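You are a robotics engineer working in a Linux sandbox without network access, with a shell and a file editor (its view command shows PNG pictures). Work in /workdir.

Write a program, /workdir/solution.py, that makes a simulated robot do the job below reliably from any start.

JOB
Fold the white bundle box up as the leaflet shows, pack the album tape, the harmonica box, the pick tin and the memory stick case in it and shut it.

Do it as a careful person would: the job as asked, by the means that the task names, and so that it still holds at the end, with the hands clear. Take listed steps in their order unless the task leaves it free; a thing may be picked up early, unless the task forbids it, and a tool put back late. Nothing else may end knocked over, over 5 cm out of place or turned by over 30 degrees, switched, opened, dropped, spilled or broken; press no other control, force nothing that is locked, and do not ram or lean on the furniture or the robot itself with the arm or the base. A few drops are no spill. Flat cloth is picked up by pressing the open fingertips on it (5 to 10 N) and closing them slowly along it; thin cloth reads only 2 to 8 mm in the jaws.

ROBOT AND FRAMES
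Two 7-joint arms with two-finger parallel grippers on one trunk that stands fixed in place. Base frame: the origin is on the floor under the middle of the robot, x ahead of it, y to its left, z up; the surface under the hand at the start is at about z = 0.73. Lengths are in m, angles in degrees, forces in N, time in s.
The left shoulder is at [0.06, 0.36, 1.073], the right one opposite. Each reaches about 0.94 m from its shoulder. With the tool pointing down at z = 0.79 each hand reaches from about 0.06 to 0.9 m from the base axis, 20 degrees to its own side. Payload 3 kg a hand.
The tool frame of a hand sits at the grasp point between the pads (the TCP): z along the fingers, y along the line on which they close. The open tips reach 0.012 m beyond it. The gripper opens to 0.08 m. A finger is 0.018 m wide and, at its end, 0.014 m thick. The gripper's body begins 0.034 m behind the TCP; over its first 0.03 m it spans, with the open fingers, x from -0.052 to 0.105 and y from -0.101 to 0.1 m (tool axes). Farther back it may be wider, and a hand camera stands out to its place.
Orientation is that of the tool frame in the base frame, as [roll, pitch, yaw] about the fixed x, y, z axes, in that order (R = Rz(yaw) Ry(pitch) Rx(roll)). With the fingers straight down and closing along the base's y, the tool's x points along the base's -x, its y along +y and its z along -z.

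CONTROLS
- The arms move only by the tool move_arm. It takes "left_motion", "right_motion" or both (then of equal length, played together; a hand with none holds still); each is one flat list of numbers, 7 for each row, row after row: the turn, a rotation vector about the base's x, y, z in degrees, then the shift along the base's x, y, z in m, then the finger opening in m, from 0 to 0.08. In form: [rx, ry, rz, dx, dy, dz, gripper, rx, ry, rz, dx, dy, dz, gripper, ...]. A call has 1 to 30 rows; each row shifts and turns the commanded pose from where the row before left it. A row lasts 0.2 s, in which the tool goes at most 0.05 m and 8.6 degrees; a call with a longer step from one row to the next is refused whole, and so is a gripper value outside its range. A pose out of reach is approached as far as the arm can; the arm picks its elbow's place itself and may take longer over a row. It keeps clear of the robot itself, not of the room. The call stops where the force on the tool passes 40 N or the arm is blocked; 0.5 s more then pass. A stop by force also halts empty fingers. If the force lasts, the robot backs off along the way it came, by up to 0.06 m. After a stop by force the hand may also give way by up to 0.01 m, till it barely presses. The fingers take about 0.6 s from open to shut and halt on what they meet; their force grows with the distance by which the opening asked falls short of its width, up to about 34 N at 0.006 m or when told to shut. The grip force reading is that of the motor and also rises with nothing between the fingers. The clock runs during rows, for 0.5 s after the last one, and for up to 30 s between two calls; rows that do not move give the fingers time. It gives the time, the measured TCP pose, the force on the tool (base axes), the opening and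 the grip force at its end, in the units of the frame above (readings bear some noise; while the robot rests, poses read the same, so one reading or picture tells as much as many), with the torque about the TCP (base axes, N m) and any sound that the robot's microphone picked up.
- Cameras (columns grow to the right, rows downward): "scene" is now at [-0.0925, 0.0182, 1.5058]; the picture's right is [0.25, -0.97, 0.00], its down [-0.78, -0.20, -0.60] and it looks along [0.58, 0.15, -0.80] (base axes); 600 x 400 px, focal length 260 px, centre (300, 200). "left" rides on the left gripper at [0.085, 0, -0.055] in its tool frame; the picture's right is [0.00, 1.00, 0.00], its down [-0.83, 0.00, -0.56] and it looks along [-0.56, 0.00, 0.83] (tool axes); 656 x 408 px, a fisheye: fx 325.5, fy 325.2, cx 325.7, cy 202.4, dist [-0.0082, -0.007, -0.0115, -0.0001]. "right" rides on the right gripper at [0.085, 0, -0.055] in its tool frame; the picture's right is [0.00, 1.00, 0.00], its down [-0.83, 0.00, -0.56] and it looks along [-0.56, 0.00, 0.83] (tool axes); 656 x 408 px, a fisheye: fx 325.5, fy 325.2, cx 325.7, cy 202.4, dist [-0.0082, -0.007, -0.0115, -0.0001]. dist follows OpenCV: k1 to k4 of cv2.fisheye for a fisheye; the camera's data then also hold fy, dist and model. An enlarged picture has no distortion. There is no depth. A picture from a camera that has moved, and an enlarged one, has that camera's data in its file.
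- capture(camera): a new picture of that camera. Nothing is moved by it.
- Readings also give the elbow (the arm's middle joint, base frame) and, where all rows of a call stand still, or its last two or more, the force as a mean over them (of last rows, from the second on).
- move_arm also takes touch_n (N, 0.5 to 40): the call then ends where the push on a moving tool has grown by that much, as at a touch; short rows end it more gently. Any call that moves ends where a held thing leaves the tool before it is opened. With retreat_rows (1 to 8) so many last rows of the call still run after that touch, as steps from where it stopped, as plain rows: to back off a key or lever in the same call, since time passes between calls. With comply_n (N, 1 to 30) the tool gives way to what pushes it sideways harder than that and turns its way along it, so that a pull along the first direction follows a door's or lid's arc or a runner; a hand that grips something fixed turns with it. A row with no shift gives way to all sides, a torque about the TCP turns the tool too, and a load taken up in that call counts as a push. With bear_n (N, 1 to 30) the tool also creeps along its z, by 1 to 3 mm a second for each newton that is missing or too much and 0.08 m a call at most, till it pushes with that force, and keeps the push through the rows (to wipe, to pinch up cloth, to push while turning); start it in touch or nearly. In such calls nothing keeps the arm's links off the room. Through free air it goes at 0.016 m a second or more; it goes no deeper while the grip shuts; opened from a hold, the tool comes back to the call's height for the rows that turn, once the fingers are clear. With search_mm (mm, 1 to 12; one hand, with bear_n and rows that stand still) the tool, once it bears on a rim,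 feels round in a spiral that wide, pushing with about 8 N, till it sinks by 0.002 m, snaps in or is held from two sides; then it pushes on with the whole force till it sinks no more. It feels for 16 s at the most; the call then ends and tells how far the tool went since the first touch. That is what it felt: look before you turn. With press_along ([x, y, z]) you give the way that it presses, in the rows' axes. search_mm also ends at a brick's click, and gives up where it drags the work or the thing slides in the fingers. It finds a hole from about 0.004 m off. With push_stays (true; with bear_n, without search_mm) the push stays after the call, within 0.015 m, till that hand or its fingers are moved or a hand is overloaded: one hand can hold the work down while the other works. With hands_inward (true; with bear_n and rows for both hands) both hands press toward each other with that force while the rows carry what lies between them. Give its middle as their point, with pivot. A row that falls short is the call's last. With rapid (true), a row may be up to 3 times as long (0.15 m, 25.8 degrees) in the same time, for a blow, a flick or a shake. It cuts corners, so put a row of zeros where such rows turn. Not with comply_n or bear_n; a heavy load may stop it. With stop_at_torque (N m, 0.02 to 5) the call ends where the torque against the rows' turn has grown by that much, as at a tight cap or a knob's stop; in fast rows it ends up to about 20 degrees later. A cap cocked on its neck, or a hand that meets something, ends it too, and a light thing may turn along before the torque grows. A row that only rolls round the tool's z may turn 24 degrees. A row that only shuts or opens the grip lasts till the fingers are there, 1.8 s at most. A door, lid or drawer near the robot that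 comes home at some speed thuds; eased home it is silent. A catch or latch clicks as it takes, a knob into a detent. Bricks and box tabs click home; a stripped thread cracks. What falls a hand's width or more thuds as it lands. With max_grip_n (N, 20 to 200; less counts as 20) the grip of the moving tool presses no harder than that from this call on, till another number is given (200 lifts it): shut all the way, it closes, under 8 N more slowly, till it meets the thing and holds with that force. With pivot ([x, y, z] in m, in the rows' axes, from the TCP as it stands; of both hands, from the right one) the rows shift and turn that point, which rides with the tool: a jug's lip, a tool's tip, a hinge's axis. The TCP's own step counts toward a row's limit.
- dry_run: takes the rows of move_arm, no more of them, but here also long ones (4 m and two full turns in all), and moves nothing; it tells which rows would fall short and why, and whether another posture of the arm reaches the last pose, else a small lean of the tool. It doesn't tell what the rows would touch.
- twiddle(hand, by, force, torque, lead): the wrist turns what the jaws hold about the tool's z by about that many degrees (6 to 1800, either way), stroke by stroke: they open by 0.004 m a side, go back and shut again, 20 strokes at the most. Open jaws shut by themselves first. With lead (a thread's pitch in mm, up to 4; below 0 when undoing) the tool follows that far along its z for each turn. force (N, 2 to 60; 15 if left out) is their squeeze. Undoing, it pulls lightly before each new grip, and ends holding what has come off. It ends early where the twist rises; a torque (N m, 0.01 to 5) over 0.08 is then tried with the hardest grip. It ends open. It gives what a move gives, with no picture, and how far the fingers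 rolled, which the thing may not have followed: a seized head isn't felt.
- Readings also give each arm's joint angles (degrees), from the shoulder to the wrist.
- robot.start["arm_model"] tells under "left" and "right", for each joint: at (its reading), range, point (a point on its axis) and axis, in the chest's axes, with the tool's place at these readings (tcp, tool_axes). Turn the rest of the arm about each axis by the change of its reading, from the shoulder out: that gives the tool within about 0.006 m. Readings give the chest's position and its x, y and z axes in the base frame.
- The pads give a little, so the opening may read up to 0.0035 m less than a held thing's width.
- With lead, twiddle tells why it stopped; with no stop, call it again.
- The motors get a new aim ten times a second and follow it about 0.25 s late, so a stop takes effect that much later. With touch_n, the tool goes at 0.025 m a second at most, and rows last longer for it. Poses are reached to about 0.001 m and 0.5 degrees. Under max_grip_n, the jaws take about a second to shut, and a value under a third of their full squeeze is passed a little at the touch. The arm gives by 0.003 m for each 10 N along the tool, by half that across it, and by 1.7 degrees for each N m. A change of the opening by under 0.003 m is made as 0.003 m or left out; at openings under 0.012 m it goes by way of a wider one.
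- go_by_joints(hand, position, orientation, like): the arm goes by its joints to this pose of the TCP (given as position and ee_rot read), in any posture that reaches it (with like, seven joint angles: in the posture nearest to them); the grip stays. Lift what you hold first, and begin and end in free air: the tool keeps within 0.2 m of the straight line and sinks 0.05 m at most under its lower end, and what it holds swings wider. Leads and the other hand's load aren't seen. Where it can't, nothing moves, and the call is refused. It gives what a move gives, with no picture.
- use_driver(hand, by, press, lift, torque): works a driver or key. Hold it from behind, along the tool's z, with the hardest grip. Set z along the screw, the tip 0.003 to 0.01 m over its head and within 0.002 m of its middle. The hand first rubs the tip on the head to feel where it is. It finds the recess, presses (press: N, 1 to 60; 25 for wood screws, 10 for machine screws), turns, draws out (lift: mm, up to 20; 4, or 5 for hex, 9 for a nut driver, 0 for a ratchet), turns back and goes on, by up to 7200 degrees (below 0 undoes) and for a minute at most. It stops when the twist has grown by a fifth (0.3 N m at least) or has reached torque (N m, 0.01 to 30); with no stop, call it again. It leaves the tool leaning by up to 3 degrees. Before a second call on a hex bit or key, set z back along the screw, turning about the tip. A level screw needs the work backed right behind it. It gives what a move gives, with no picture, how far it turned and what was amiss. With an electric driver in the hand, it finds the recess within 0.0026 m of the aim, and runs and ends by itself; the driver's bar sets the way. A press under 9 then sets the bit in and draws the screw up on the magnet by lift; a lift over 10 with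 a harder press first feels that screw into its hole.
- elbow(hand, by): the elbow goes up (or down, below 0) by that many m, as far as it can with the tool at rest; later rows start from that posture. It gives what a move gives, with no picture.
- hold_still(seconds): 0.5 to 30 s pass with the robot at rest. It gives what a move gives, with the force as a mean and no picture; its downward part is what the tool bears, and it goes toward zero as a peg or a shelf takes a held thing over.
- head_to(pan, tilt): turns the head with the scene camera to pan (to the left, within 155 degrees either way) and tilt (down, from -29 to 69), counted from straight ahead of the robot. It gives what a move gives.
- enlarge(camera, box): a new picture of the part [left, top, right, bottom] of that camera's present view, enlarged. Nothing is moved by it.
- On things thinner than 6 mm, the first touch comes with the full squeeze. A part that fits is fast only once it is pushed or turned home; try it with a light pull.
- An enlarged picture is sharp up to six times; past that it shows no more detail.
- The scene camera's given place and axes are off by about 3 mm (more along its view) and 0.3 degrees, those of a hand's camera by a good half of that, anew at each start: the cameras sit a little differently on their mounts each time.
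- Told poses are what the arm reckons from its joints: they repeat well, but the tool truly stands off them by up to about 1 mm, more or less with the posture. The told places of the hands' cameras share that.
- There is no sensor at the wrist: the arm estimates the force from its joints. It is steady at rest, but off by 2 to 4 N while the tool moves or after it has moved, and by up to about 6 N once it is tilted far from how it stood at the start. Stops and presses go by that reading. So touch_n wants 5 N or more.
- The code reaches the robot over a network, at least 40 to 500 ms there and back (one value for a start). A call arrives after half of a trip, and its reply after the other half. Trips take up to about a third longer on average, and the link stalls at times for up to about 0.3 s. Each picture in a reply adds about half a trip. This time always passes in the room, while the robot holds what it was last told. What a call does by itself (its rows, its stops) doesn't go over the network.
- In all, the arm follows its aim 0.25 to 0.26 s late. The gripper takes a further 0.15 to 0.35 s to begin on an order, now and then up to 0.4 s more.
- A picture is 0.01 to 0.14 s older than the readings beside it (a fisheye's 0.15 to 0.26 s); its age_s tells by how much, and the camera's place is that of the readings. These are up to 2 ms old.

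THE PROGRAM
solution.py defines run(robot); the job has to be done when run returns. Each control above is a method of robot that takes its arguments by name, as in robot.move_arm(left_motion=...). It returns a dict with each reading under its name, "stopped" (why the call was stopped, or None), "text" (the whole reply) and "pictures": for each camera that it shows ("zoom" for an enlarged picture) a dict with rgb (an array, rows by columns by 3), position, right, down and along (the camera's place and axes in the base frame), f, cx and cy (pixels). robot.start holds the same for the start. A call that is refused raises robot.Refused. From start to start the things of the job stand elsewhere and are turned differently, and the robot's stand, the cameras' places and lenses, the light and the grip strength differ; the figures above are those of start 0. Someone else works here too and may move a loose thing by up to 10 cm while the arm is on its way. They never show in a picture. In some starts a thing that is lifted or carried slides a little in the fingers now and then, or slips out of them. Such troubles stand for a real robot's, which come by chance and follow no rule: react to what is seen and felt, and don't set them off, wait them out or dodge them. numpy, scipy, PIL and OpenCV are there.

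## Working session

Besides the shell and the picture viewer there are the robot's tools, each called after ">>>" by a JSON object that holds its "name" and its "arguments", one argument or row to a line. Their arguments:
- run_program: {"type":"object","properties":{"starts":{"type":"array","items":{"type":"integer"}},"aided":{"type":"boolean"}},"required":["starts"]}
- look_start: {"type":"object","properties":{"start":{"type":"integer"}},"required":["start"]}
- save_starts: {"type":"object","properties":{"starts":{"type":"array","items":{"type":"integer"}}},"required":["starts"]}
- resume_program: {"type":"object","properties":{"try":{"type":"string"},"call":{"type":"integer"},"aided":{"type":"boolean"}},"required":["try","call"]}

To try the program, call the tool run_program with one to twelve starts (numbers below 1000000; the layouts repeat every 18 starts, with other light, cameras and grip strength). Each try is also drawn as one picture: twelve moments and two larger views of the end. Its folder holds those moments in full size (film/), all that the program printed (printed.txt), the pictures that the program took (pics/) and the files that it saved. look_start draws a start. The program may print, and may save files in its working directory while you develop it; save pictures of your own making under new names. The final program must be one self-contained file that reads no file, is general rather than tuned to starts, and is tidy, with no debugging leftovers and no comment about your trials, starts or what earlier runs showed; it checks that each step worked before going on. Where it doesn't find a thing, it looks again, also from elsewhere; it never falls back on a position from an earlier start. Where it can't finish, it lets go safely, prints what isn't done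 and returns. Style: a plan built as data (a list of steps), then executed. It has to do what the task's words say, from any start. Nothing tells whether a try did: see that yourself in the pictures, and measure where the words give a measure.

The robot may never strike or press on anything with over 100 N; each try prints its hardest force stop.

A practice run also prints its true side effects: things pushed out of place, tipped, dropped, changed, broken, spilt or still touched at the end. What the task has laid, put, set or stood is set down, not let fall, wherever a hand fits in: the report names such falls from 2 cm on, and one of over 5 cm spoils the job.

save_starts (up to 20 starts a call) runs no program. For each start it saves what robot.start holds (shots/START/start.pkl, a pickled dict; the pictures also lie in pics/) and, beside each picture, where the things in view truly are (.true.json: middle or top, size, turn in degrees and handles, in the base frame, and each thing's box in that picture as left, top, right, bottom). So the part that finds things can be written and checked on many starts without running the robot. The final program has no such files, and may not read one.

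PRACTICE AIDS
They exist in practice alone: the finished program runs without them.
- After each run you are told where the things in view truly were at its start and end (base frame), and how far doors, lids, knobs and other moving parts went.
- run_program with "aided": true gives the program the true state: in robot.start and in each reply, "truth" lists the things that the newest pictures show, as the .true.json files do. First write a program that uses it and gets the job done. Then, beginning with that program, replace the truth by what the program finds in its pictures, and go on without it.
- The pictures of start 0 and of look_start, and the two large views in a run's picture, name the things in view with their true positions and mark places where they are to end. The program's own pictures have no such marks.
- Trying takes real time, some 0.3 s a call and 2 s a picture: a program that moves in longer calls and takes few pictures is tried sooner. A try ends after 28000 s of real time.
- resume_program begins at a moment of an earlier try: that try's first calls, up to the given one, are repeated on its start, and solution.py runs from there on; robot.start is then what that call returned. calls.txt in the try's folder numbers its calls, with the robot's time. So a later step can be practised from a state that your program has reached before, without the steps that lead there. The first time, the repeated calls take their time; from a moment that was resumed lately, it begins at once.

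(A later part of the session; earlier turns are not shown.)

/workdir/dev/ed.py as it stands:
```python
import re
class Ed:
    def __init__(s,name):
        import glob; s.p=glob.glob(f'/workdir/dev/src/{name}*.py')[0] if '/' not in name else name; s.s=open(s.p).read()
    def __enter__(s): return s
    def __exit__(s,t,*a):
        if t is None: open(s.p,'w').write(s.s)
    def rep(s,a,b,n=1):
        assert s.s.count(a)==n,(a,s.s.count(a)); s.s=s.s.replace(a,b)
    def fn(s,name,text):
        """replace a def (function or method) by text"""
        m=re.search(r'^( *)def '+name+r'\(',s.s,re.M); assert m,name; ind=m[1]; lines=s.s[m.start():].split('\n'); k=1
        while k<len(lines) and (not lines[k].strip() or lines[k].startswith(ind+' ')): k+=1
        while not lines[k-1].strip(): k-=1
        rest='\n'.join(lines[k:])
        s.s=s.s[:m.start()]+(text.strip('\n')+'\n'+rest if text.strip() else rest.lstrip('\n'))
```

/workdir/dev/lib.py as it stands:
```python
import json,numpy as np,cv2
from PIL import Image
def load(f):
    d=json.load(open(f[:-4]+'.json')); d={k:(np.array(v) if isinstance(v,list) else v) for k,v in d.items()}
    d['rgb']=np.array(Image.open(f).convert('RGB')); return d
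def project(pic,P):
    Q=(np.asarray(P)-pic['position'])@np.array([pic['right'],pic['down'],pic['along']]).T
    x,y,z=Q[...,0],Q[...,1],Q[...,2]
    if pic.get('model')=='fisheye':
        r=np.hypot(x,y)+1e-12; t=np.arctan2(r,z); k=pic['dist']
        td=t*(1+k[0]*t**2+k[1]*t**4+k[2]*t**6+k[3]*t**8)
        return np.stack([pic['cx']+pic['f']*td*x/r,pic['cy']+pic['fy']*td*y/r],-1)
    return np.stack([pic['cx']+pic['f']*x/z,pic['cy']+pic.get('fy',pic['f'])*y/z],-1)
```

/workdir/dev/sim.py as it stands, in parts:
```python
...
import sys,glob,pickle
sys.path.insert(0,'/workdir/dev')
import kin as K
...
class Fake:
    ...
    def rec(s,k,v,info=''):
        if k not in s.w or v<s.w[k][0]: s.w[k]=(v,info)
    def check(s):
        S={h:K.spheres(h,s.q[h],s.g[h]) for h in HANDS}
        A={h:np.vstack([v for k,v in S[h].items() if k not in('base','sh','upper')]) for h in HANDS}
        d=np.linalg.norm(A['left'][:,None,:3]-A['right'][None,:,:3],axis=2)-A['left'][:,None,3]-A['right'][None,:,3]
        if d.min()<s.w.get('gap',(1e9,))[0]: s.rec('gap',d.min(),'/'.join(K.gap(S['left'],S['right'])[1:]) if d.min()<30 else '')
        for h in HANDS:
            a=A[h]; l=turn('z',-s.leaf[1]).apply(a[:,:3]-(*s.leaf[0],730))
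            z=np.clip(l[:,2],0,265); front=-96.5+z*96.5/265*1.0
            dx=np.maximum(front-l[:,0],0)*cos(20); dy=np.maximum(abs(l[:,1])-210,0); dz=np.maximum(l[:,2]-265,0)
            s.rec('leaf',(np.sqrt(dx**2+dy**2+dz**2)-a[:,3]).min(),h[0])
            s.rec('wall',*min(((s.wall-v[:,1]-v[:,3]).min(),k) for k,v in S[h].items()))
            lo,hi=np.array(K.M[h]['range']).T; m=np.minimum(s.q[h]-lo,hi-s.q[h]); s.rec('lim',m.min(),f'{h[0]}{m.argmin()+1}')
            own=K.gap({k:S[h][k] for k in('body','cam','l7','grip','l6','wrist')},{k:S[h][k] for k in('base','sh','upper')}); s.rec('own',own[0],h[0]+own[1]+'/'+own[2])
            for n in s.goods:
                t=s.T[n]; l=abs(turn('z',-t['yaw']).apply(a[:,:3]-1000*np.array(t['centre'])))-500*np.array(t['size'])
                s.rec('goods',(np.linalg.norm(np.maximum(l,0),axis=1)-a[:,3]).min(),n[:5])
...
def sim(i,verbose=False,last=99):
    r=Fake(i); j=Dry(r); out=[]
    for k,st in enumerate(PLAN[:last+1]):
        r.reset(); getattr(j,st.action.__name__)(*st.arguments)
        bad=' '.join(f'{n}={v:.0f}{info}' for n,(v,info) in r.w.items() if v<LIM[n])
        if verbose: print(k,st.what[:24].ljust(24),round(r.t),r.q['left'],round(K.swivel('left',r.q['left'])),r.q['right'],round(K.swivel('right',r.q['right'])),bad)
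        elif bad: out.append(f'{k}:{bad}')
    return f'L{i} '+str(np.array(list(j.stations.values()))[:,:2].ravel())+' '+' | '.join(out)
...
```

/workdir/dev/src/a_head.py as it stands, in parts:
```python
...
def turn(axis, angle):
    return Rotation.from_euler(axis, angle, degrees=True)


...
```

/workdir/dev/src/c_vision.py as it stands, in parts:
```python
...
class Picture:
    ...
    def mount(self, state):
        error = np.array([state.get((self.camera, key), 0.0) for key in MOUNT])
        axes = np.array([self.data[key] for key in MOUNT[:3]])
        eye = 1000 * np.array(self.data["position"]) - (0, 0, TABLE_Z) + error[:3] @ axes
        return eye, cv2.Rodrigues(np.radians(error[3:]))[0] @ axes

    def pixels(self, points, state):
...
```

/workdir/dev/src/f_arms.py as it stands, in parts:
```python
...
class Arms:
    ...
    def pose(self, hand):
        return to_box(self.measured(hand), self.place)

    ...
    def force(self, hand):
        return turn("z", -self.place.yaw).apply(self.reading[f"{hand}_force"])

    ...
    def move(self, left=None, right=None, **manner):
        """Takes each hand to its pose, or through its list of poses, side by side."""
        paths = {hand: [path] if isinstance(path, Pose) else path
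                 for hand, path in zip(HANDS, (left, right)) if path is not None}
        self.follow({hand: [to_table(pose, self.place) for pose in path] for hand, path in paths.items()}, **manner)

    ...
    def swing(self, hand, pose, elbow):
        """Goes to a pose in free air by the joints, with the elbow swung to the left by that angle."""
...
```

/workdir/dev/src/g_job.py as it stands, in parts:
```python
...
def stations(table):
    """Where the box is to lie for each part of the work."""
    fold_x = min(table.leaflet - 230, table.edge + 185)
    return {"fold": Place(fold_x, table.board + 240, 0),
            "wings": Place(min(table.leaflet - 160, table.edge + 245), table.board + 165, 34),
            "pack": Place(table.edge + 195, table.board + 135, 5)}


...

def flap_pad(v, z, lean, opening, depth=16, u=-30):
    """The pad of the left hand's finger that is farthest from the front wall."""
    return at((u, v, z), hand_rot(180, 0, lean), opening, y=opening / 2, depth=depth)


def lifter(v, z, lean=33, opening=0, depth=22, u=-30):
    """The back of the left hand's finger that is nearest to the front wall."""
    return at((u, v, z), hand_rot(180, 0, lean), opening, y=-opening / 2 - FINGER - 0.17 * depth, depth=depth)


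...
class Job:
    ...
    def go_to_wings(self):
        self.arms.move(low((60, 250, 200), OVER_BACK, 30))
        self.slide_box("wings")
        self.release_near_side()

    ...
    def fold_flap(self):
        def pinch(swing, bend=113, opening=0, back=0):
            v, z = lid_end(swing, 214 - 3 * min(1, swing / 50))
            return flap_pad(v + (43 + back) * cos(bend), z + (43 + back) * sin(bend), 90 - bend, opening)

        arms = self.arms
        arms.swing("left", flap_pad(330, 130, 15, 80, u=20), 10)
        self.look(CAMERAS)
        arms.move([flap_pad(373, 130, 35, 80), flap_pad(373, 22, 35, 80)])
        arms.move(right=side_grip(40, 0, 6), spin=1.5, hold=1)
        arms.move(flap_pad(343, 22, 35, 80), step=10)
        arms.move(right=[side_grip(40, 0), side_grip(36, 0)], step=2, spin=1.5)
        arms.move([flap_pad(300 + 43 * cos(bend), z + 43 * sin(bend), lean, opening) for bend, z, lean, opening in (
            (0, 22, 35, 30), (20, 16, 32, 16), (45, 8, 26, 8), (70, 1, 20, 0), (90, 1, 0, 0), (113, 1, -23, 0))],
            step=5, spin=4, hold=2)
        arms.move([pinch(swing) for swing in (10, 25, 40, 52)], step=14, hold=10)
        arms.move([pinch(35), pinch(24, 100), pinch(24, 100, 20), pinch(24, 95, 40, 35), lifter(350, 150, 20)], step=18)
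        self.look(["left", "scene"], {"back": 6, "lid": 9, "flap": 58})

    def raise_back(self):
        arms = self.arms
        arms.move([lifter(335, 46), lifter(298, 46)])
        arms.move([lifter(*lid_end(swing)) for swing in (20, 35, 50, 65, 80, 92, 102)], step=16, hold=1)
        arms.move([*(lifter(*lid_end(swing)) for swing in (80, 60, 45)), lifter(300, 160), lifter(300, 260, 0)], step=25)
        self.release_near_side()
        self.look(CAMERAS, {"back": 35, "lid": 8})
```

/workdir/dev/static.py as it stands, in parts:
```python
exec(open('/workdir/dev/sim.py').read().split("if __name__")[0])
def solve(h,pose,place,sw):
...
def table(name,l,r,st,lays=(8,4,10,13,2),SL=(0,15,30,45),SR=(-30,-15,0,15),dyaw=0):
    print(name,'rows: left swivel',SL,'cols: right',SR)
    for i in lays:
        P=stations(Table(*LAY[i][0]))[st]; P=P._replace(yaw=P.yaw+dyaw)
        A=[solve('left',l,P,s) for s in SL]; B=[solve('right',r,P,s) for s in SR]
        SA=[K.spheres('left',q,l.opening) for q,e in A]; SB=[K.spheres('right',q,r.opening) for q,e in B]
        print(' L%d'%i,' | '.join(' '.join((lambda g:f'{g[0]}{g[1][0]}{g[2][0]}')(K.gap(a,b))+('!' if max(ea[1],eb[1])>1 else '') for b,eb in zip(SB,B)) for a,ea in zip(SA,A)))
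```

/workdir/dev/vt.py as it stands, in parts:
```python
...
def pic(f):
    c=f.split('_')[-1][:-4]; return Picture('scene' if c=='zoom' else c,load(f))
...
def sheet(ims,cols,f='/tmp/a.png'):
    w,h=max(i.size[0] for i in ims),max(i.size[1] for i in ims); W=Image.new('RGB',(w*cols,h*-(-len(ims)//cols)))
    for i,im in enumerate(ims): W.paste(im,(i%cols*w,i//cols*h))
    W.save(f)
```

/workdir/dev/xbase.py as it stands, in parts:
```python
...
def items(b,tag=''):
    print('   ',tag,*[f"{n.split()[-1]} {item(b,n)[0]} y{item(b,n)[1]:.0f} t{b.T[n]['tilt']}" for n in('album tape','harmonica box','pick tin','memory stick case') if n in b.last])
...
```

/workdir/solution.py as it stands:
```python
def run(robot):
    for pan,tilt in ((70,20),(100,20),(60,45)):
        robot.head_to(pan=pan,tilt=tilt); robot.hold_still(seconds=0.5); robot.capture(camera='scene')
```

>>> {"name": "run_program", "arguments": {
  "starts": [5,4],
  "aided": true
}}

```text
start 5: the program ran to its end; ended at 10 s after 9 calls; force stops 0; side effects: none; picture: runs/078_start5/film.png
truly, at the start (base frame, m): white bundle box middle [0.489, 0.069, 0.731], turned 6.0 degrees; album tape middle [0.409, -0.286, 0.773], turned 107.0 degrees; white bundle box inside top [0.489, 0.07, 0.733], turned 6.0 degrees; harmonica box middle [0.495, -0.26, 0.751], turned 107.0 degrees; pick tin middle [0.591, -0.283, 0.748], turned 107.0 degrees; memory stick case middle [0.564, -0.192, 0.747], turned 107.0 degrees; bundle goods board middle [0.5, -0.258, 0.742], turned 107.0 degrees; white bundle box back wall middle [0.477, 0.18, 0.731], turned to -0.0 degrees (shut 90.0, open 0.0); white bundle box right back ear middle [0.608, 0.194, 0.731], turned to 0.0 degrees (shut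 90.0, open 0.0); white bundle box inner wall middle [0.508, -0.1, 0.731], turned to -0.0 degrees (shut 90.0, open 0.0); white bundle box right side middle [0.62, 0.083, 0.731], turned to 0.0 degrees (shut 90.0, open 0.0); white bundle box wall top middle [0.505, -0.072, 0.731], turned to -0.0 degrees (shut 90.0, open 0.0); white bundle box lid middle [0.465, 0.287, 0.731], turned to 0.0 degrees (shut 90.0, open 0.0); white bundle box right lid wing middle [0.586, 0.303, 0.731], turned to 0.0 degrees (shut 90.0, open 0.0); white bundle box left front ear middle [0.37, -0.058, 0.731], turned to -0.0 degrees (shut 90.0, open 0.0); white bundle box front wall middle [0.501, -0.043, 0.731], turned to -0.0 degrees (shut 90.0, open 0.0)
truly, at the end (base frame, m): white bundle box middle [0.489, 0.069, 0.731], turned 6.0 degrees; album tape middle [0.409, -0.286, 0.773], turned 107.0 degrees; white bundle box inside top [0.489, 0.07, 0.733], turned 6.0 degrees; harmonica box middle [0.495, -0.26, 0.751], turned 107.0 degrees; pick tin middle [0.591, -0.283, 0.748], turned 107.0 degrees; memory stick case middle [0.564, -0.192, 0.747], turned 107.0 degrees; bundle goods board middle [0.5, -0.258, 0.742], turned 107.0 degrees; white bundle box back wall middle [0.477, 0.18, 0.731], turned to -0.0 degrees (shut 90.0, open 0.0); white bundle box right back ear middle [0.608, 0.194, 0.731], turned to 0.0 degrees (shut 90.0, open 0.0); white bundle box inner wall middle [0.508, -0.1, 0.731], turned to -0.0 degrees (shut 90.0, open 0.0); white bundle box right side middle [0.62, 0.083, 0.731], turned to 0.0 degrees (shut 90.0, open 0.0); white bundle box wall top middle [0.505, -0.072, 0.731], turned to -0.0 degrees (shut 90.0, open 0.0); white bundle box lid middle [0.465, 0.287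, 0.731], turned to 0.0 degrees (shut 90.0, open 0.0); white bundle box right lid wing middle [0.586, 0.303, 0.731], turned to 0.0 degrees (shut 90.0, open 0.0); white bundle box left front ear middle [0.37, -0.058, 0.731], turned to -0.0 degrees (shut 90.0, open 0.0); white bundle box front wall middle [0.501, -0.043, 0.731], turned to -0.0 degrees (shut 90.0, open 0.0)
truly, parts that move: white bundle box back wall turns from 90 (shut) to 0 (open) degrees: -0 at the start, -0 to -0 on the way, -0 at the end; white bundle box right back ear turns from 90 (shut) to 0 (open) degrees: 0 at the start, 0 to 0 on the way, 0 at the end; white bundle box inner wall turns from 90 (shut) to 0 (open) degrees: -0 at the start, -0 to -0 on the way, -0 at the end; white bundle box right side turns from 90 (shut) to 0 (open) degrees: 0 at the start, 0 to 0 on the way, 0 at the end; white bundle box wall top turns from 90 (shut) to 0 (open) degrees: -0 at the start, -0 to -0 on the way, -0 at the end; white bundle box lid turns from 90 (shut) to 0 (open) degrees: 0 at the start, 0 to 0 on the way, 0 at the end; white bundle box right lid wing turns from 90 (shut) to 0 (open) degrees: 0 at the start, 0 to 0 on the way, 0 at the end; white bundle box left front ear turns from 90 (shut) to 0 (open) degrees: -0 at the start, -0 to -0 on the way, -0 at the end

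start 4: the program ran to its end; ended at 10 s after 9 calls; force stops 0; side effects: none; picture: runs/078_start4/film.png
truly, at the start (base frame, m): white bundle box middle [0.462, 0.224, 0.731], turned 17.0 degrees; album tape middle [0.536, -0.065, 0.773], turned -78.0 degrees; white bundle box inside top [0.461, 0.226, 0.733], turned 17.0 degrees; harmonica box middle [0.448, -0.083, 0.751], turned -78.0 degrees; pick tin middle [0.354, -0.051, 0.748], turned -78.0 degrees; memory stick case middle [0.373, -0.144, 0.747], turned -78.0 degrees; white bundle box right back ear middle [0.554, 0.37, 0.731], turned to 0.0 degrees (shut 90.0, open 0.0); white bundle box right side middle [0.588, 0.264, 0.731], turned to 0.0 degrees (shut 90.0, open 0.0); box leaflet middle [0.741, 0.329, 0.863], turned -90.0 degrees; white bundle box back wall middle [0.428, 0.331, 0.731], turned to -0.0 degrees (shut 90.0, open 0.0); white bundle box right lid wing middle [0.511, 0.473, 0.731], turned to 0.0 degrees (shut 90.0, open 0.0); white bundle box lid middle [0.396, 0.433, 0.731], turned to 0.0 degrees (shut 90.0, open 0.0); white bundle box right front ear middle [0.621, 0.156, 0.731], turned to -0.0 degrees (shut 90.0, open 0.0); white bundle box front wall middle [0.495, 0.117, 0.731], turned to -0.0 degrees (shut 90.0, open 0.0); white bundle box left back ear middle [0.302, 0.291, 0.731], turned to 0.0 degrees (shut 90.0, open 0.0); white bundle box wall top middle [0.504, 0.089, 0.731], turned to -0.0 degrees (shut 90.0, open 0.0)
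truly, at the end (base frame, m): white bundle box middle [0.462, 0.224, 0.731], turned 17.0 degrees; album tape middle [0.536, -0.065, 0.773], turned -78.0 degrees; white bundle box inside top [0.461, 0.226, 0.733], turned 17.0 degrees; harmonica box middle [0.448, -0.083, 0.751], turned -78.0 degrees; pick tin middle [0.354, -0.051, 0.748], turned -78.0 degrees; memory stick case middle [0.373, -0.144, 0.747], turned -78.0 degrees; white bundle box right back ear middle [0.554, 0.37, 0.731], turned to 0.0 degrees (shut 90.0, open 0.0); white bundle box right side middle [0.588, 0.264, 0.731], turned to 0.0 degrees (shut 90.0, open 0.0); box leaflet middle [0.741, 0.329, 0.863], turned -90.0 degrees; white bundle box back wall middle [0.428, 0.331, 0.731], turned to -0.0 degrees (shut 90.0, open 0.0); white bundle box right lid wing middle [0.511, 0.473, 0.731], turned to 0.0 degrees (shut 90.0, open 0.0); white bundle box lid middle [0.396, 0.433, 0.731], turned to 0.0 degrees (shut 90.0, open 0.0); white bundle box right front ear middle [0.621, 0.156, 0.731], turned to -0.0 degrees (shut 90.0, open 0.0); white bundle box front wall middle [0.495, 0.117, 0.731], turned to -0.0 degrees (shut 90.0, open 0.0); white bundle box left back ear middle [0.302, 0.291, 0.731], turned to 0.0 degrees (shut 90.0, open 0.0); white bundle box wall top middle [0.504, 0.089, 0.731], turned to -0.0 degrees (shut 90.0, open 0.0)
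truly, parts that move: white bundle box right back ear turns from 90 (shut) to 0 (open) degrees: 0 at the start, 0 to 0 on the way, 0 at the end; white bundle box right side turns from 90 (shut) to 0 (open) degrees: 0 at the start, 0 to 0 on the way, 0 at the end; white bundle box back wall turns from 90 (shut) to 0 (open) degrees: -0 at the start, -0 to -0 on the way, -0 at the end; white bundle box right lid wing turns from 90 (shut) to 0 (open) degrees: 0 at the start, 0 to 0 on the way, 0 at the end; white bundle box lid turns from 90 (shut) to 0 (open) degrees: 0 at the start, 0 to 0 on the way, 0 at the end; white bundle box right front ear turns from 90 (shut) to 0 (open) degrees: -0 at the start, -0 to -0 on the way, -0 at the end; white bundle box front wall turns from 90 (shut) to 0 (open) degrees: -0 at the start, -0 to -0 on the way, -0 at the end; white bundle box left back ear turns from 90 (shut) to 0 (open) degrees: 0 at the start, 0 to 0 on the way, 0 at the end
```

```bash
cd /workdir; python3 - <<'E'
exec(open('dev/vt.py').read())
ims=[]
for r,w in (('078_start5',568),('078_start4',700)):
    for f in sorted(glob.glob(f'runs/{r}/pics/00[1-9]_scene.png')):
        p=pic(f); im=Image.open(f).convert('RGB'); d=ImageDraw.Draw(im)
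        for x in range(-100,601,100):
            P=np.array([[x,w,z] for z in range(-700,1000,50)],float); px=p.pixels(P,{}); ok=((P-p.mount({})[0])@p.mount({})[1][2])>50
            d.line([tuple(q) for q in px[ok]],fill='cyan' if x else 'red')
        for z in (0,343,650):
            P=np.array([[x,w,z] for x in range(-100,601,50)],float); px=p.pixels(P,{}); ok=((P-p.mount({})[0])@p.mount({})[1][2])>50; d.line([tuple(q) for q in px[ok]],fill='magenta')
        ims.append(im)
sheet(ims,3)
E
```

```text
(no output)
```

View /tmp/a.png

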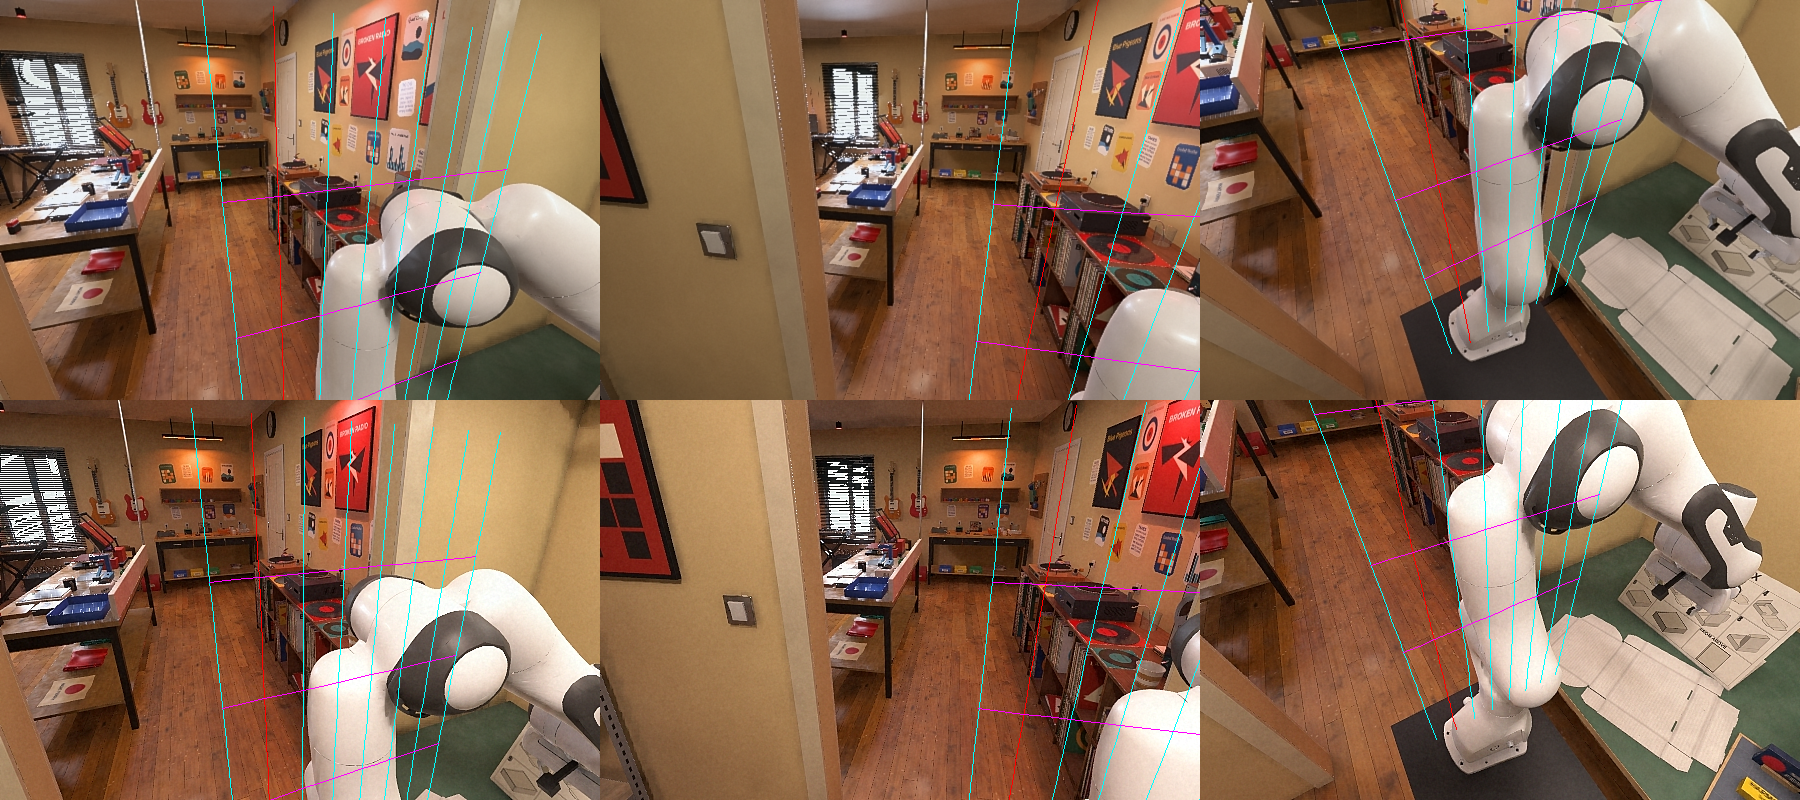

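```bash
cd /workdir; export OMP_NUM_THREADS=1; python3 - <<'E'
import sys; sys.path.insert(0,'/workdir/dev')
from ed import Ed
with Ed('/workdir/dev/sim.py') as e:
    e.rep("s.rec('wall',*min(((s.wall-v[:,1]-v[:,3]).min(),k) for k,v in S[h].items()))","s.rec('wall',*min(((np.hypot(np.maximum(s.wall-v[:,1],0),np.maximum(s.table[0]-25-v[:,0],0))-v[:,3]).min(),k) for k,v in S[h].items()))")
with Ed('g_') as e:
    e.rep('"pack": Place(table.edge + 195, table.board + 135, 5)}','"pack": Place(np.clip(510, table.edge + 125, table.leaflet - 135), table.board + 125, 5)}')
    e.rep("def flap_pad(v, z, lean, opening, depth=16, u=-30)","def flap_pad(v, z, lean, opening, depth=16, u=10)")
    e.rep("opening=0, depth=22, u=-30)","opening=0, depth=22, u=10)")
    e.rep('arms.swing("left", flap_pad(330, 130, 15, 80, u=20), 10)','arms.swing("left", flap_pad(340, 110, 20, 80), 15)')
    e.rep("arms.move([flap_pad(373, 130, 35, 80), flap_pad(373, 22, 35, 80)])","arms.move([flap_pad(373, 60, 35, 80), flap_pad(373, 22, 35, 80)])")
    e.rep("lifter(350, 150, 20)]","lifter(345, 120, 25)]")
    e.rep("lifter(300, 160), lifter(300, 260, 0)]","lifter(300, 150), lifter(300, 200, 15)]")
    e.rep("self.arms.move(low((60, 250, 200), OVER_BACK, 30))","self.arms.move(low((110, 180, 170), OVER_BACK, 30))")
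E
python3 dev/sim.py all | cut -c1-600;  python3 dev/sim.py 4 | cut -c1-170 | tail -9
```

```text
L0 [522. 256. 592. 181. 510. 141.] 3:gap=22wrist/l7 | 13:gap=10box/body
L1 [434. 200. 501. 125. 510.  85.] 13:gap=10box/body | 20:wall=-19fore
L2 [486.  84. 553.   9. 510. -31.] 7:wall=-2elbow | 8:wall=2elbow | 13:gap=10box/body | 14:wall=14elbow | 17:wall=7elbow | 18:wall=14elbow | 20:wall=-53fore
L3 [450. 176. 520. 101. 510.  61.] 13:gap=10box/body | 20:wall=2fore
L4 [402. 280. 472. 205. 497. 165.] 13:gap=10box/body | 20:wall=-2fore | 21:wall=9l7
L5 [470. 116. 540.  41. 510.   1.] 4:wall=14elbow | 7:wall=-18elbow | 8:wall=-22elbow | 9:wall=1elbow | 13:gap=10box/body | 14:wall=2fore | 15:wall=12fore | 16:wall=-7elbow | 17:wall=-19elbow | 18:wall=-3elbow | 20:wall=-58fore
L6 [482. 196. 549. 121. 510.  81.] 13:gap=10box/body | 20:wall=3fore
L7 [410. 252. 480. 177. 505. 137.] 13:gap=10box/body
L8 [518. 304. 588. 229. 510. 189.] 3:gap=19fore/l7 | 4:gap=13fore/l7 | 13:gap=10box/body | 16:gap=19wrist/l7
L9 [514. 248. 584. 173. 510. 133.] 3:gap=22wrist/l7 | 13:gap=10box/body
L10 [550. 248. 620. 173. 529. 133.] 3:gap=19fore/l7 | 4:gap=15fore/l7 | 13:gap=10box/body
L11 [522. 160. 592.  85. 510.  45.] 13:gap=10box/body | 20:wall=-10fore
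L12 [526. 256. 596. 181. 529. 141.] 3:gap=22fore/l7 | 4:gap=21fore/l7 | 13:gap=10box/body
L13 [462. 116. 532.  41. 510.   1.] 13:gap=10box/body | 20:wall=-23fore
L14 [498. 140. 568.  65. 510.  25.] 13:gap=10box/body
L15 [462. 264. 532. 189. 510. 149.] 13:gap=10box/body
L16 [482. 148. 549.  73. 510.  33.] 13:gap=10box/body | 20:wall=-36fore
L17 [538. 220. 608. 145. 529. 105.] 3:gap=22wrist/l7 | 13:gap=10box/body
14 bring the lid within rea 243 [-101.   24.   83.  141.  -19.   41.  -93.] 24 [ 24.  27.  29. 122.  -3.  31. -71.] -13 
15 reach the wings          252 [-85.  21.  65. 151. -39.  29. -41.] 19 [ 65.  39.  10. 105. -22.  32.  -8.] -6 
16 start the far wing's cre 275 [-70.  28.  47. 146. -50.  27. -34.] 21 [ 60.  46.  14.  95. -17.  39. -16.] -10 
17 start the near wing's cr 299 [-76.  27.  48. 149. -57.  24. -57.] 21 [ 60.  48.  17.  94. -24.  39. -34.] -13 
18 raise the wings          323 [-71.   6.  53. 150.  -7.  30.  22.] 5 [76. 39.  2. 94. -6. 44. 47.] -1 
19 bring the box to the goo 336 [-68. -11.  51. 156.  17.  32.   3.] -9 [ 39.  37.  15. 122.  -2.  14. -43.] -9 
20 fold the lid's flap      367 [ -6.  15. -20. 139.  42.  45. -56.] -5 [ 40.  37.  14. 122.  -1.  13. -44.] -9 wall=-2fore
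21 raise the back wall      383 [ -1.  -2. -19. 146.  21.  42. -31.] 1 [ 37.  25.  18. 125.   2.  23. -44.] -7 wall=9l7
L4 [402. 280. 472. 205. 497. 165.] 
```

```bash
cd /workdir; export OMP_NUM_THREADS=1; python3 - <<'E'
import sys; sys.path.insert(0,'/workdir/dev')
from ed import Ed
with Ed('g_') as e:
    e.rep('flap_pad(340, 110, 20, 80), 15)','flap_pad(340, 110, 20, 80), 0)')
    e.rep('85, 3.5, 76), pair.elbow)','85, 3.5, 76), self.elbow_out(pair.elbow))')
    e.rep('OVER_BACK, 36), 22)','OVER_BACK, 36), self.elbow_out(22))')
    e.rep('15, 60, 30)\n','15, 60, 32)\n'); e.rep('235, 30, 18)\n','235, 30, 20)\n')
    e.rep('''    def lies_at(''','''    def elbow_out(self, most):
        """How far the left elbow swings out to clear the right arm; less where the table ends close by."""
        return most * np.interp(self.stations["fold"].y, (115, 250), (0.55, 1))

    def lies_at(''')
E
python3 dev/sim.py all | cut -c1-600 | sed 's/13:gap=10box.body//' 
cat > dev/wrap.py <<'E'


# ======== development wrapper
import pickle, base64, traceback, io
np.set_printoptions(precision=1, suppress=True, linewidth=220)
TRUE = {'left side':'near side','right side':'far side','left front ear':'near front ear','right front ear':'far front ear','left back ear':'near back ear','right back ear':'far back ear','front wall':'front','wall top':'top','inner wall':'inner','back wall':'back','lid':'lid','left lid wing':'near wing','right lid wing':'far wing','lid flap':'flap'}
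def short(n): return ''.join(w[0] for w in n.split()) if ' ' in n else n
LOGF = io.StringIO()
def log(*a): print(*a, file=LOGF)
class Spy:
    def __init__(s, robot, calls):
        s.robot, s.start, s.Refused, s.calls, s.T, s.fresh, s.t = robot, robot.start, robot.Refused, calls, {}, set(), robot.start.get('t', 0); s.joints = []; s.job = None; s.note(robot.start)
    def note(s, r):
        for t in r.get('truth') or []:
            n = t['name'].replace('white bundle box ', ''); n = TRUE.get(n, n); s.T[n] = t; s.fresh.add(n)
        s.t = r.get('t', s.t)
    def __getattr__(s, name):
        def call(**k):
            try: r = getattr(s.robot, name)(**k)
            except s.Refused as e: log('   REFUSED', name, e); raise
            s.calls += 1; s.note(r)
            if 'left_position' in r and name not in ('capture', 'enlarge'):
                s.joints.append((s.calls, {x: r[x] for x in r if x.startswith(('left_', 'right_'))}))
                if s.job:
                    a = s.job.arms; old = a.reading; a.reading = r
                    extra = ' | '.join(l[:130] for l in r['text'].split('\n') if not l.startswith(('t:', 'left_', 'right_', 'chest', 'head pan', 'left joints allow', 'right joints allow', 'stops so far')))
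                    log(f'   {s.calls} {name[:4]} t{s.t}', *[f'{h[0]} p{a.pose(h).point} f{a.force(h)} g{a.pose(h).opening:.1f}' for h in HANDS], extra); a.reading = old
            return r
        return call
LOOKS = []
def compare(job, tag, names=()):
    spy = job.robot; b = spy.T.get('white bundle box'); out = ''
    if b:
        e = turn('z', -job.box['yaw']).apply([job.box['x'] - 1000 * b['centre'][0], job.box['y'] - 1000 * b['centre'][1], 0])
        out = f"err {e[0]:.1f} {e[1]:.1f} yaw {job.box['yaw']:.1f}/{b['yaw']:.0f}" + (f" tilt{b['tilt']}" if b['tilt'] else '') + ('' if 'white bundle box' in spy.fresh else '?')
    for n in TRUE.values():
        t = spy.T[n]['now'] if n in spy.T and n in spy.fresh else None
        if n in names: out += f" {short(n)}={job.box.get(n, 0):.0f}~{names[n]:.0f}/{'?' if t is None else round(t)}"
        elif t is not None and abs(t - job.box.get(n, 0)) > 4: out += f" ({short(n)} {job.box.get(n, 0):.0f}/{t:.0f})"
    log('  ', tag, spy.calls, out); return out
look0 = Job.look
def look(job, cameras, creases=(), *a, **k):
    spy = job.robot; spy.fresh = set(); guess = {**job.box, **job.arms.place._asdict(), **dict(creases)}; c0 = spy.calls
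    try: doubt = look0(job, cameras, creases, *a, **k)
    finally: LOOKS.append(dict(step=job.stepno, calls=(c0 + 1, spy.calls), cameras=list(cameras), creases=list(dict(creases)), guess=guess, state=dict(job.box), truth={n: spy.T[n] for n in spy.T}, fresh=set(spy.fresh)))
    job.lastlook = compare(job, 'LOOK', {n: doubt[n] for n in dict(creases)}); return doubt
Job.look = look
def run(robot):
    spy = Spy(robot, RESUME[0] if RESUME else 0); job = Job(spy); spy.job = job; states = {}
    if RESUME:
        st = pickle.loads(base64.b64decode(RESUME[1])); arms = st.pop('arms'); job.__dict__.update(st)
        job.arms.place = Place(*arms['place'])
        for k in ('told', 'aims'): setattr(job.arms, k, {h: Pose(p, Rotation.from_quat(q), g) for h, (p, q, g) in arms[k].items()})
    def snap(k):
        st = {n: v for n, v in job.__dict__.items() if n not in ('robot', 'arms')}; st['stations'] = {n: tuple(v) for n, v in job.stations.items()}
        st['arms'] = dict(place=tuple(job.arms.place), **{n: {h: (p.point, p.rot.as_quat(), p.opening) for h, p in getattr(job.arms, n).items()} for n in ('told', 'aims')})
        states[k] = (spy.calls, pickle.dumps(st))
    job.stations = {n: Place(*v) for n, v in job.stations.items()}
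    try:
        for k, step in enumerate(PLAN):
            if k < FIRST: continue
            snap(k)
            if k > LAST: break
            job.stepno, job.lastlook = k, ''; log(f'== {k} {step.what} (call {spy.calls})')
            ok = perform(job, step) if 'perform' in globals() else step.action(job, *step.arguments)
            print(k, round(spy.t), job.lastlook)
            if ok is False: break
    except Exception as e:
        print('FAILED in', k, step.what, repr(e)); log(traceback.format_exc())
        spy.fresh = set()
        for c in CAMERAS: spy.capture(camera=c)
        print(compare(job, 'END'))
    finally:
        open('log.txt', 'w').write(LOGF.getvalue()); pickle.dump(dict(states=states, looks=LOOKS, joints=spy.joints), open('dev.pkl', 'wb'))
E
cat > dev/build.py <<'E'
#!/usr/bin/env python3
# build.py final | build.py [last] | build.py RUN_START first [last] [extra.py]
import sys,glob,pickle,base64
src=''.join(open(f).read() for f in sorted(glob.glob('/workdir/dev/src/*.py'))); a=sys.argv[1:]
extra=''.join(open(x).read() for x in a if x.endswith('.py')); a=[x for x in a if not x.endswith('.py')]
if a!=['final']:
    res,first,last=None,0,99
    if a and '_' in a[0]:
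        r,s=a[0].split('_'); d=f'/workdir/runs/{r}_start{s}'; first=int(a[1]); last=int(a[2]) if len(a)>2 else 99
        c,st=pickle.load(open(d+'/dev.pkl','rb'))['states'][first]; res=(c,base64.b64encode(st).decode()); print('try',d.split('/')[-1],'call',c)
    elif a: last=int(a[0])
    src+=open('/workdir/dev/wrap.py').read()+f'\nRESUME={res!r}\nFIRST,LAST={first},{last}\n'+extra
compile(src,'solution.py','exec'); open('/workdir/solution.py','w').write(src)
E
chmod +x dev/build.py; dev/build.py
```

```text
L0 [522. 256. 592. 181. 510. 141.] 3:gap=22wrist/l7 | 
L1 [434. 200. 501. 125. 510.  85.] 
L2 [486.  84. 553.   9. 510. -31.] 
L3 [450. 176. 520. 101. 510.  61.] 
L4 [402. 280. 472. 205. 497. 165.]  | 20:wall=7l7 | 21:wall=9l7
L5 [470. 116. 540.  41. 510.   1.] 8:wall=11elbow | 
L6 [482. 196. 549. 121. 510.  81.] 
L7 [410. 252. 480. 177. 505. 137.] 
L8 [518. 304. 588. 229. 510. 189.] 3:gap=19fore/l7 | 4:gap=14fore/l7 |  | 16:gap=21wrist/l7
L9 [514. 248. 584. 173. 510. 133.] 
L10 [550. 248. 620. 173. 529. 133.] 3:gap=20fore/l7 | 4:gap=17fore/l7 | 
L11 [522. 160. 592.  85. 510.  45.] 3:gap=22wrist/l7 | 
L12 [526. 256. 596. 181. 529. 141.] 3:gap=22wrist/l7 | 
L13 [462. 116. 532.  41. 510.   1.] 
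L14 [498. 140. 568.  65. 510.  25.] 
L15 [462. 264. 532. 189. 510. 149.] 
L16 [482. 148. 549.  73. 510.  33.] 
L17 [538. 220. 608. 145. 529. 105.] 3:gap=22wrist/l7 | 
```

>>> {"name": "run_program", "arguments": {
  "starts": [4,8],
  "aided": true
}}

```text
start 4: the program ran to its end; ended at 14 s after 10 calls; force stops 1, the hardest at 40 N; side effects: bundle front is still touched; bundle back is still touched; picture: runs/079_start4/film.png
truly, at the start (base frame, m): white bundle box middle [0.462, 0.224, 0.731], turned 17.0 degrees; album tape middle [0.536, -0.065, 0.773], turned -78.0 degrees; white bundle box inside top [0.461, 0.226, 0.733], turned 17.0 degrees; harmonica box middle [0.448, -0.083, 0.751], turned -78.0 degrees; pick tin middle [0.354, -0.051, 0.748], turned -78.0 degrees; memory stick case middle [0.373, -0.144, 0.747], turned -78.0 degrees; white bundle box right back ear middle [0.554, 0.37, 0.731], turned to 0.0 degrees (shut 90.0, open 0.0); white bundle box right side middle [0.588, 0.264, 0.731], turned to 0.0 degrees (shut 90.0, open 0.0); box leaflet middle [0.741, 0.329, 0.863], turned -90.0 degrees; white bundle box back wall middle [0.428, 0.331, 0.731], turned to -0.0 degrees (shut 90.0, open 0.0); white bundle box right lid wing middle [0.511, 0.473, 0.731], turned to 0.0 degrees (shut 90.0, open 0.0); white bundle box lid middle [0.396, 0.433, 0.731], turned to 0.0 degrees (shut 90.0, open 0.0); white bundle box right front ear middle [0.621, 0.156, 0.731], turned to -0.0 degrees (shut 90.0, open 0.0); white bundle box front wall middle [0.495, 0.117, 0.731], turned to -0.0 degrees (shut 90.0, open 0.0); white bundle box left back ear middle [0.302, 0.291, 0.731], turned to 0.0 degrees (shut 90.0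, open 0.0); white bundle box wall top middle [0.504, 0.089, 0.731], turned to -0.0 degrees (shut 90.0, open 0.0)
truly, at the end (base frame, m): white bundle box middle [0.458, 0.231, 0.732], turned 17.0 degrees; album tape middle [0.536, -0.065, 0.773], turned -78.0 degrees; white bundle box inside top [0.458, 0.233, 0.733], turned 17.0 degrees; harmonica box middle [0.448, -0.083, 0.751], turned -78.0 degrees; pick tin middle [0.354, -0.051, 0.748], turned -78.0 degrees; memory stick case middle [0.373, -0.144, 0.747], turned -78.0 degrees; white bundle box front wall middle [0.49, 0.124, 0.732], turned to -0.0 degrees (shut 90.0, open 0.0); white bundle box wall top middle [0.499, 0.096, 0.732], turned to 0.2 degrees (shut 90.0, open 0.0); white bundle box inner wall middle [0.507, 0.069, 0.732], turned to 0.0 degrees (shut 90.0, open 0.0); white bundle box right back ear middle [0.553, 0.376, 0.732], turned to 0.0 degrees (shut 90.0, open 0.0); white bundle box back wall middle [0.426, 0.339, 0.731], turned to -0.0 degrees (shut 90.0, open 0.0); white bundle box right lid wing middle [0.511, 0.48, 0.732], turned to 0.2 degrees (shut 90.0, open 0.0); white bundle box left front ear middle [0.364, 0.086, 0.732], turned to 0.0 degrees (shut 90.0, open 0.0); white bundle box lid middle [0.396, 0.441, 0.731], turned to 0.0 degrees (shut 90.0, open 0.0); white bundle box right side middle [0.585, 0.269, 0.732], turned to 0.0 degrees (shut 90.0, open 0.0); white bundle box right front ear middle [0.617, 0.161, 0.732], turned to 0.0 degrees (shut 90.0, open 0.0)
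truly, parts that move: white bundle box right back ear turns from 90 (shut) to 0 (open) degrees: 0 at the start, 0 to 0 on the way, 0 at the end; white bundle box right side turns from 90 (shut) to 0 (open) degrees: 0 at the start, 0 to 0 on the way, 0 at the end; white bundle box back wall turns from 90 (shut) to 0 (open) degrees: -0 at the start, -0.1 to -0 on the way, -0 at the end; white bundle box right lid wing turns from 90 (shut) to 0 (open) degrees: 0 at the start, 0 to 0.2 on the way, 0.2 at the end; white bundle box lid turns from 90 (shut) to 0 (open) degrees: 0 at the start, 0 to 0.1 on the way, 0 at the end; white bundle box right front ear turns from 90 (shut) to 0 (open) degrees: -0 at the start, -0 to -0 on the way, 0 at the end; white bundle box front wall turns from 90 (shut) to 0 (open) degrees: -0 at the start, -0 to -0 on the way, -0 at the end; white bundle box left back ear turns from 90 (shut) to 0 (open) degrees: 0 at the start, 0 to 0 on the way, 0 at the end
0 0 
FAILED in 1 lay the blank square Trouble('stopped in row 3 (left hand): the force on the tool passed its limit at 40 N')
err 2.7 -8.5 yaw 17.2/17

start 8: the program ran to its end; ended at 344 s after 200 calls; force stops 0; side effects: none; picture: runs/079_start8/film.png
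truly, at the start (base frame, m): white bundle box middle [0.561, 0.267, 0.731], turned -2.0 degrees; album tape middle [0.572, -0.175, 0.773], turned -173.0 degrees; white bundle box inside top [0.562, 0.269, 0.733], turned -2.0 degrees; harmonica box middle [0.561, -0.085, 0.751], turned -173.0 degrees; pick tin middle [0.599, 0.005, 0.748], turned -173.0 degrees; memory stick case middle [0.505, -0.007, 0.747], turned -173.0 degrees; bundle goods board middle [0.56, -0.08, 0.742], turned -173.0 degrees; white bundle box front wall middle [0.558, 0.155, 0.731], turned to -0.0 degrees (shut 90.0, open 0.0); white bundle box wall top middle [0.557, 0.126, 0.731], turned to -0.0 degrees (shut 90.0, open 0.0); white bundle box left side middle [0.429, 0.271, 0.731], turned to 0.0 degrees (shut 90.0, open 0.0); white bundle box back wall middle [0.565, 0.379, 0.731], turned to -0.0 degrees (shut 90.0, open 0.0); white bundle box right side middle [0.694, 0.263, 0.731], turned to 0.0 degrees (shut 90.0, open 0.0); white bundle box inner wall middle [0.556, 0.097, 0.731], turned to -0.0 degrees (shut 90.0, open 0.0); white bundle box left front ear middle [0.426, 0.158, 0.731], turned to -0.0 degrees (shut 90.0, open 0.0); white bundle box right front ear middle [0.69, 0.15, 0.731], turned to -0.0 degrees (shut 90.0, open 0.0); white bundle box left back ear middle [0.433, 0.383, 0.731], turned to 0.0 degrees (shut 90.0, open 0.0)
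truly, at the end (base frame, m): white bundle box middle [0.597, 0.274, 0.732], turned 5.0 degrees; album tape middle [0.572, -0.175, 0.773], turned -173.0 degrees; white bundle box inside top [0.597, 0.276, 0.733], turned 5.0 degrees; harmonica box middle [0.561, -0.085, 0.751], turned -173.0 degrees; pick tin middle [0.599, 0.005, 0.748], turned -173.0 degrees; memory stick case middle [0.505, -0.007, 0.747], turned -173.0 degrees; white bundle box left front ear middle [0.476, 0.151, 0.738], turned to -0.1 degrees (shut 90.0, open 0.0); white bundle box left side middle [0.466, 0.263, 0.738], turned to 14.6 degrees (shut 90.0, open 0.0); white bundle box lid middle [0.578, 0.492, 0.731], turned to 0.0 degrees (shut 90.0, open 0.0); white bundle box lid flap middle [0.57, 0.595, 0.732], turned to 0.2 degrees (shut 90.0, open 0.0); white bundle box left lid wing middle [0.457, 0.485, 0.732], turned to 0.2 degrees (shut 90.0, open 0.0); white bundle box back wall middle [0.587, 0.386, 0.732], turned to -0.0 degrees (shut 90.0, open 0.0); white bundle box left back ear middle [0.457, 0.374, 0.738], turned to 0.8 degrees (shut 90.0, open 0.0); white bundle box front wall middle [0.606, 0.162, 0.732], turned to -0.0 degrees (shut 90.0, open 0.0); white bundle box right lid wing middle [0.699, 0.506, 0.732], turned to 1.2 degrees (shut 90.0, open 0.0); white bundle box inner wall middle [0.611, 0.113, 0.75], turned to 39.4 degrees (shut 90.0, open 0.0)
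truly, parts that move: white bundle box front wall turns from 90 (shut) to 0 (open) degrees: -0 at the start, -0.2 to 2.1 on the way, -0 at the end; white bundle box wall top turns from 90 (shut) to 0 (open) degrees: -0 at the start, -0 to 17.9 on the way, 6.4 at the end; white bundle box left side turns from 90 (shut) to 0 (open) degrees: 0 at the start, 0 to 30 on the way, 14.6 at the end; white bundle box back wall turns from 90 (shut) to 0 (open) degrees: -0 at the start, -0.2 to 0.3 on the way, -0 at the end; white bundle box right side turns from 90 (shut) to 0 (open) degrees: 0 at the start, 0 to 62.5 on the way, 58.9 at the end; white bundle box inner wall turns from 90 (shut) to 0 (open) degrees: -0 at the start, -0 to 46.3 on the way, 39.4 at the end; white bundle box left front ear turns from 90 (shut) to 0 (open) degrees: -0 at the start, -0.1 to -0 on the way, -0.1 at the end; white bundle box right front ear turns from 90 (shut) to 0 (open) degrees: -0 at the start, -0.1 to 0.1 on the way, 0.1 at the end
0 0 
1 16 err 0.2 -1.3 yaw -0.6/-1
2 25 
3 45 err 1.0 -0.3 yaw -0.6/-1 fs=-16~1/16
4 65 err 1.0 -1.6 yaw -0.6/-1 ns=-11~2/12 (fs -16/16)
5 89 err -57.5 -0.3 yaw -0.4/-1 ns=77~15/25 fs=77~15/62
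6 107 err -63.3 -1.2 yaw -1.0/-1 (ns 77/25)
7 116 err -52.9 -6.3 yaw -0.4/0 ns=76~12/6 (fs 77/62) nbe=87~15/0
8 126 err -55.5 -0.0 yaw -0.5/0 (ns 76/6) fs=66~15/62 (nbe 87/-0) fbe=87~15/0
9 139 err -53.3 -0.2 yaw 0.2/0 ns=89~14/14 fs=90~15/62 (nbe 87/-0) (fbe 87/-0)
10 149 err -52.8 -0.0 yaw 0.3/0 ns=90~15/14 nfe=87~15/0 (nbe 87/-0) (fbe 87/-0)
11 159 err -65.9 2.0 yaw 1.5/0 (ns 90/14) fs=90~15/? (nfe 87/-0) ffe=87~15/0 (nbe 87/-0)
12 182 err -67.0 -0.9 yaw 1.5/0 (ns 90/14) (nfe 87/-0) (nbe 87/1) (fbe 87/1) front=31~15/0 top=3~15/7 inner=14~15/46
13 208 err -54.4 -1.1 yaw 0.7/1 (ns 90/14) (fs 90/59) (nfe 87/-0) (nbe 87/1) (fbe 87/1) front=90~15/0 top=85~15/? inner=95~15/46
14 221 
15 229 
16 248 err -60.0 -56.6 yaw 33.7/3 (ns 90/14) (fs 90/59) (nfe 87/-0) (nbe 87/1) (fbe 87/1) (front 90/-0) (top 85/6) (inner 95/39) fw=9~15/1
17 268 err -53.7 -54.4 yaw 33.9/3 (ns 90/14) (fs 90/59) (nfe 87/-0) (nbe 87/1) (fbe 87/1) (front 90/-0) (top 85/6) (inner 95/39) nw=9~15/0 (fw 9/1)
18 290 err -32.2 -52.7 yaw 32.0/4 (ns 90/14) (fs 90/59) (nfe 87/-0) (nbe 87/1) (fbe 87/1) (front 90/-0) (top 85/6) nw=89~15/0 fw=89~15/1
19 302 err -21.4 -35.1 yaw 35.2/4 (ns 90/14) (nfe 87/-0) (front 90/-0) (top 85/6) (inner 95/39) (nw 89/0) (fw 89/1)
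20 329 err -56.2 -75.3 yaw 0.3/5 (ns 90/15) (nfe 87/-0) (nbe 87/1) (front 90/-0) (top 85/6) back=-11~7/0 lid=4~13/0 (nw 89/0) (fw 89/1) flap=58~15/0
21 343 err -49.3 -67.3 yaw 4.0/5 (ns 90/15) (nfe 87/-0) (nbe 87/1) (front 90/-0) (inner 95/39) back=-2~6/0 lid=-7~8/0 (nw 89/0) (fw 89/1) (flap 58/0)
```

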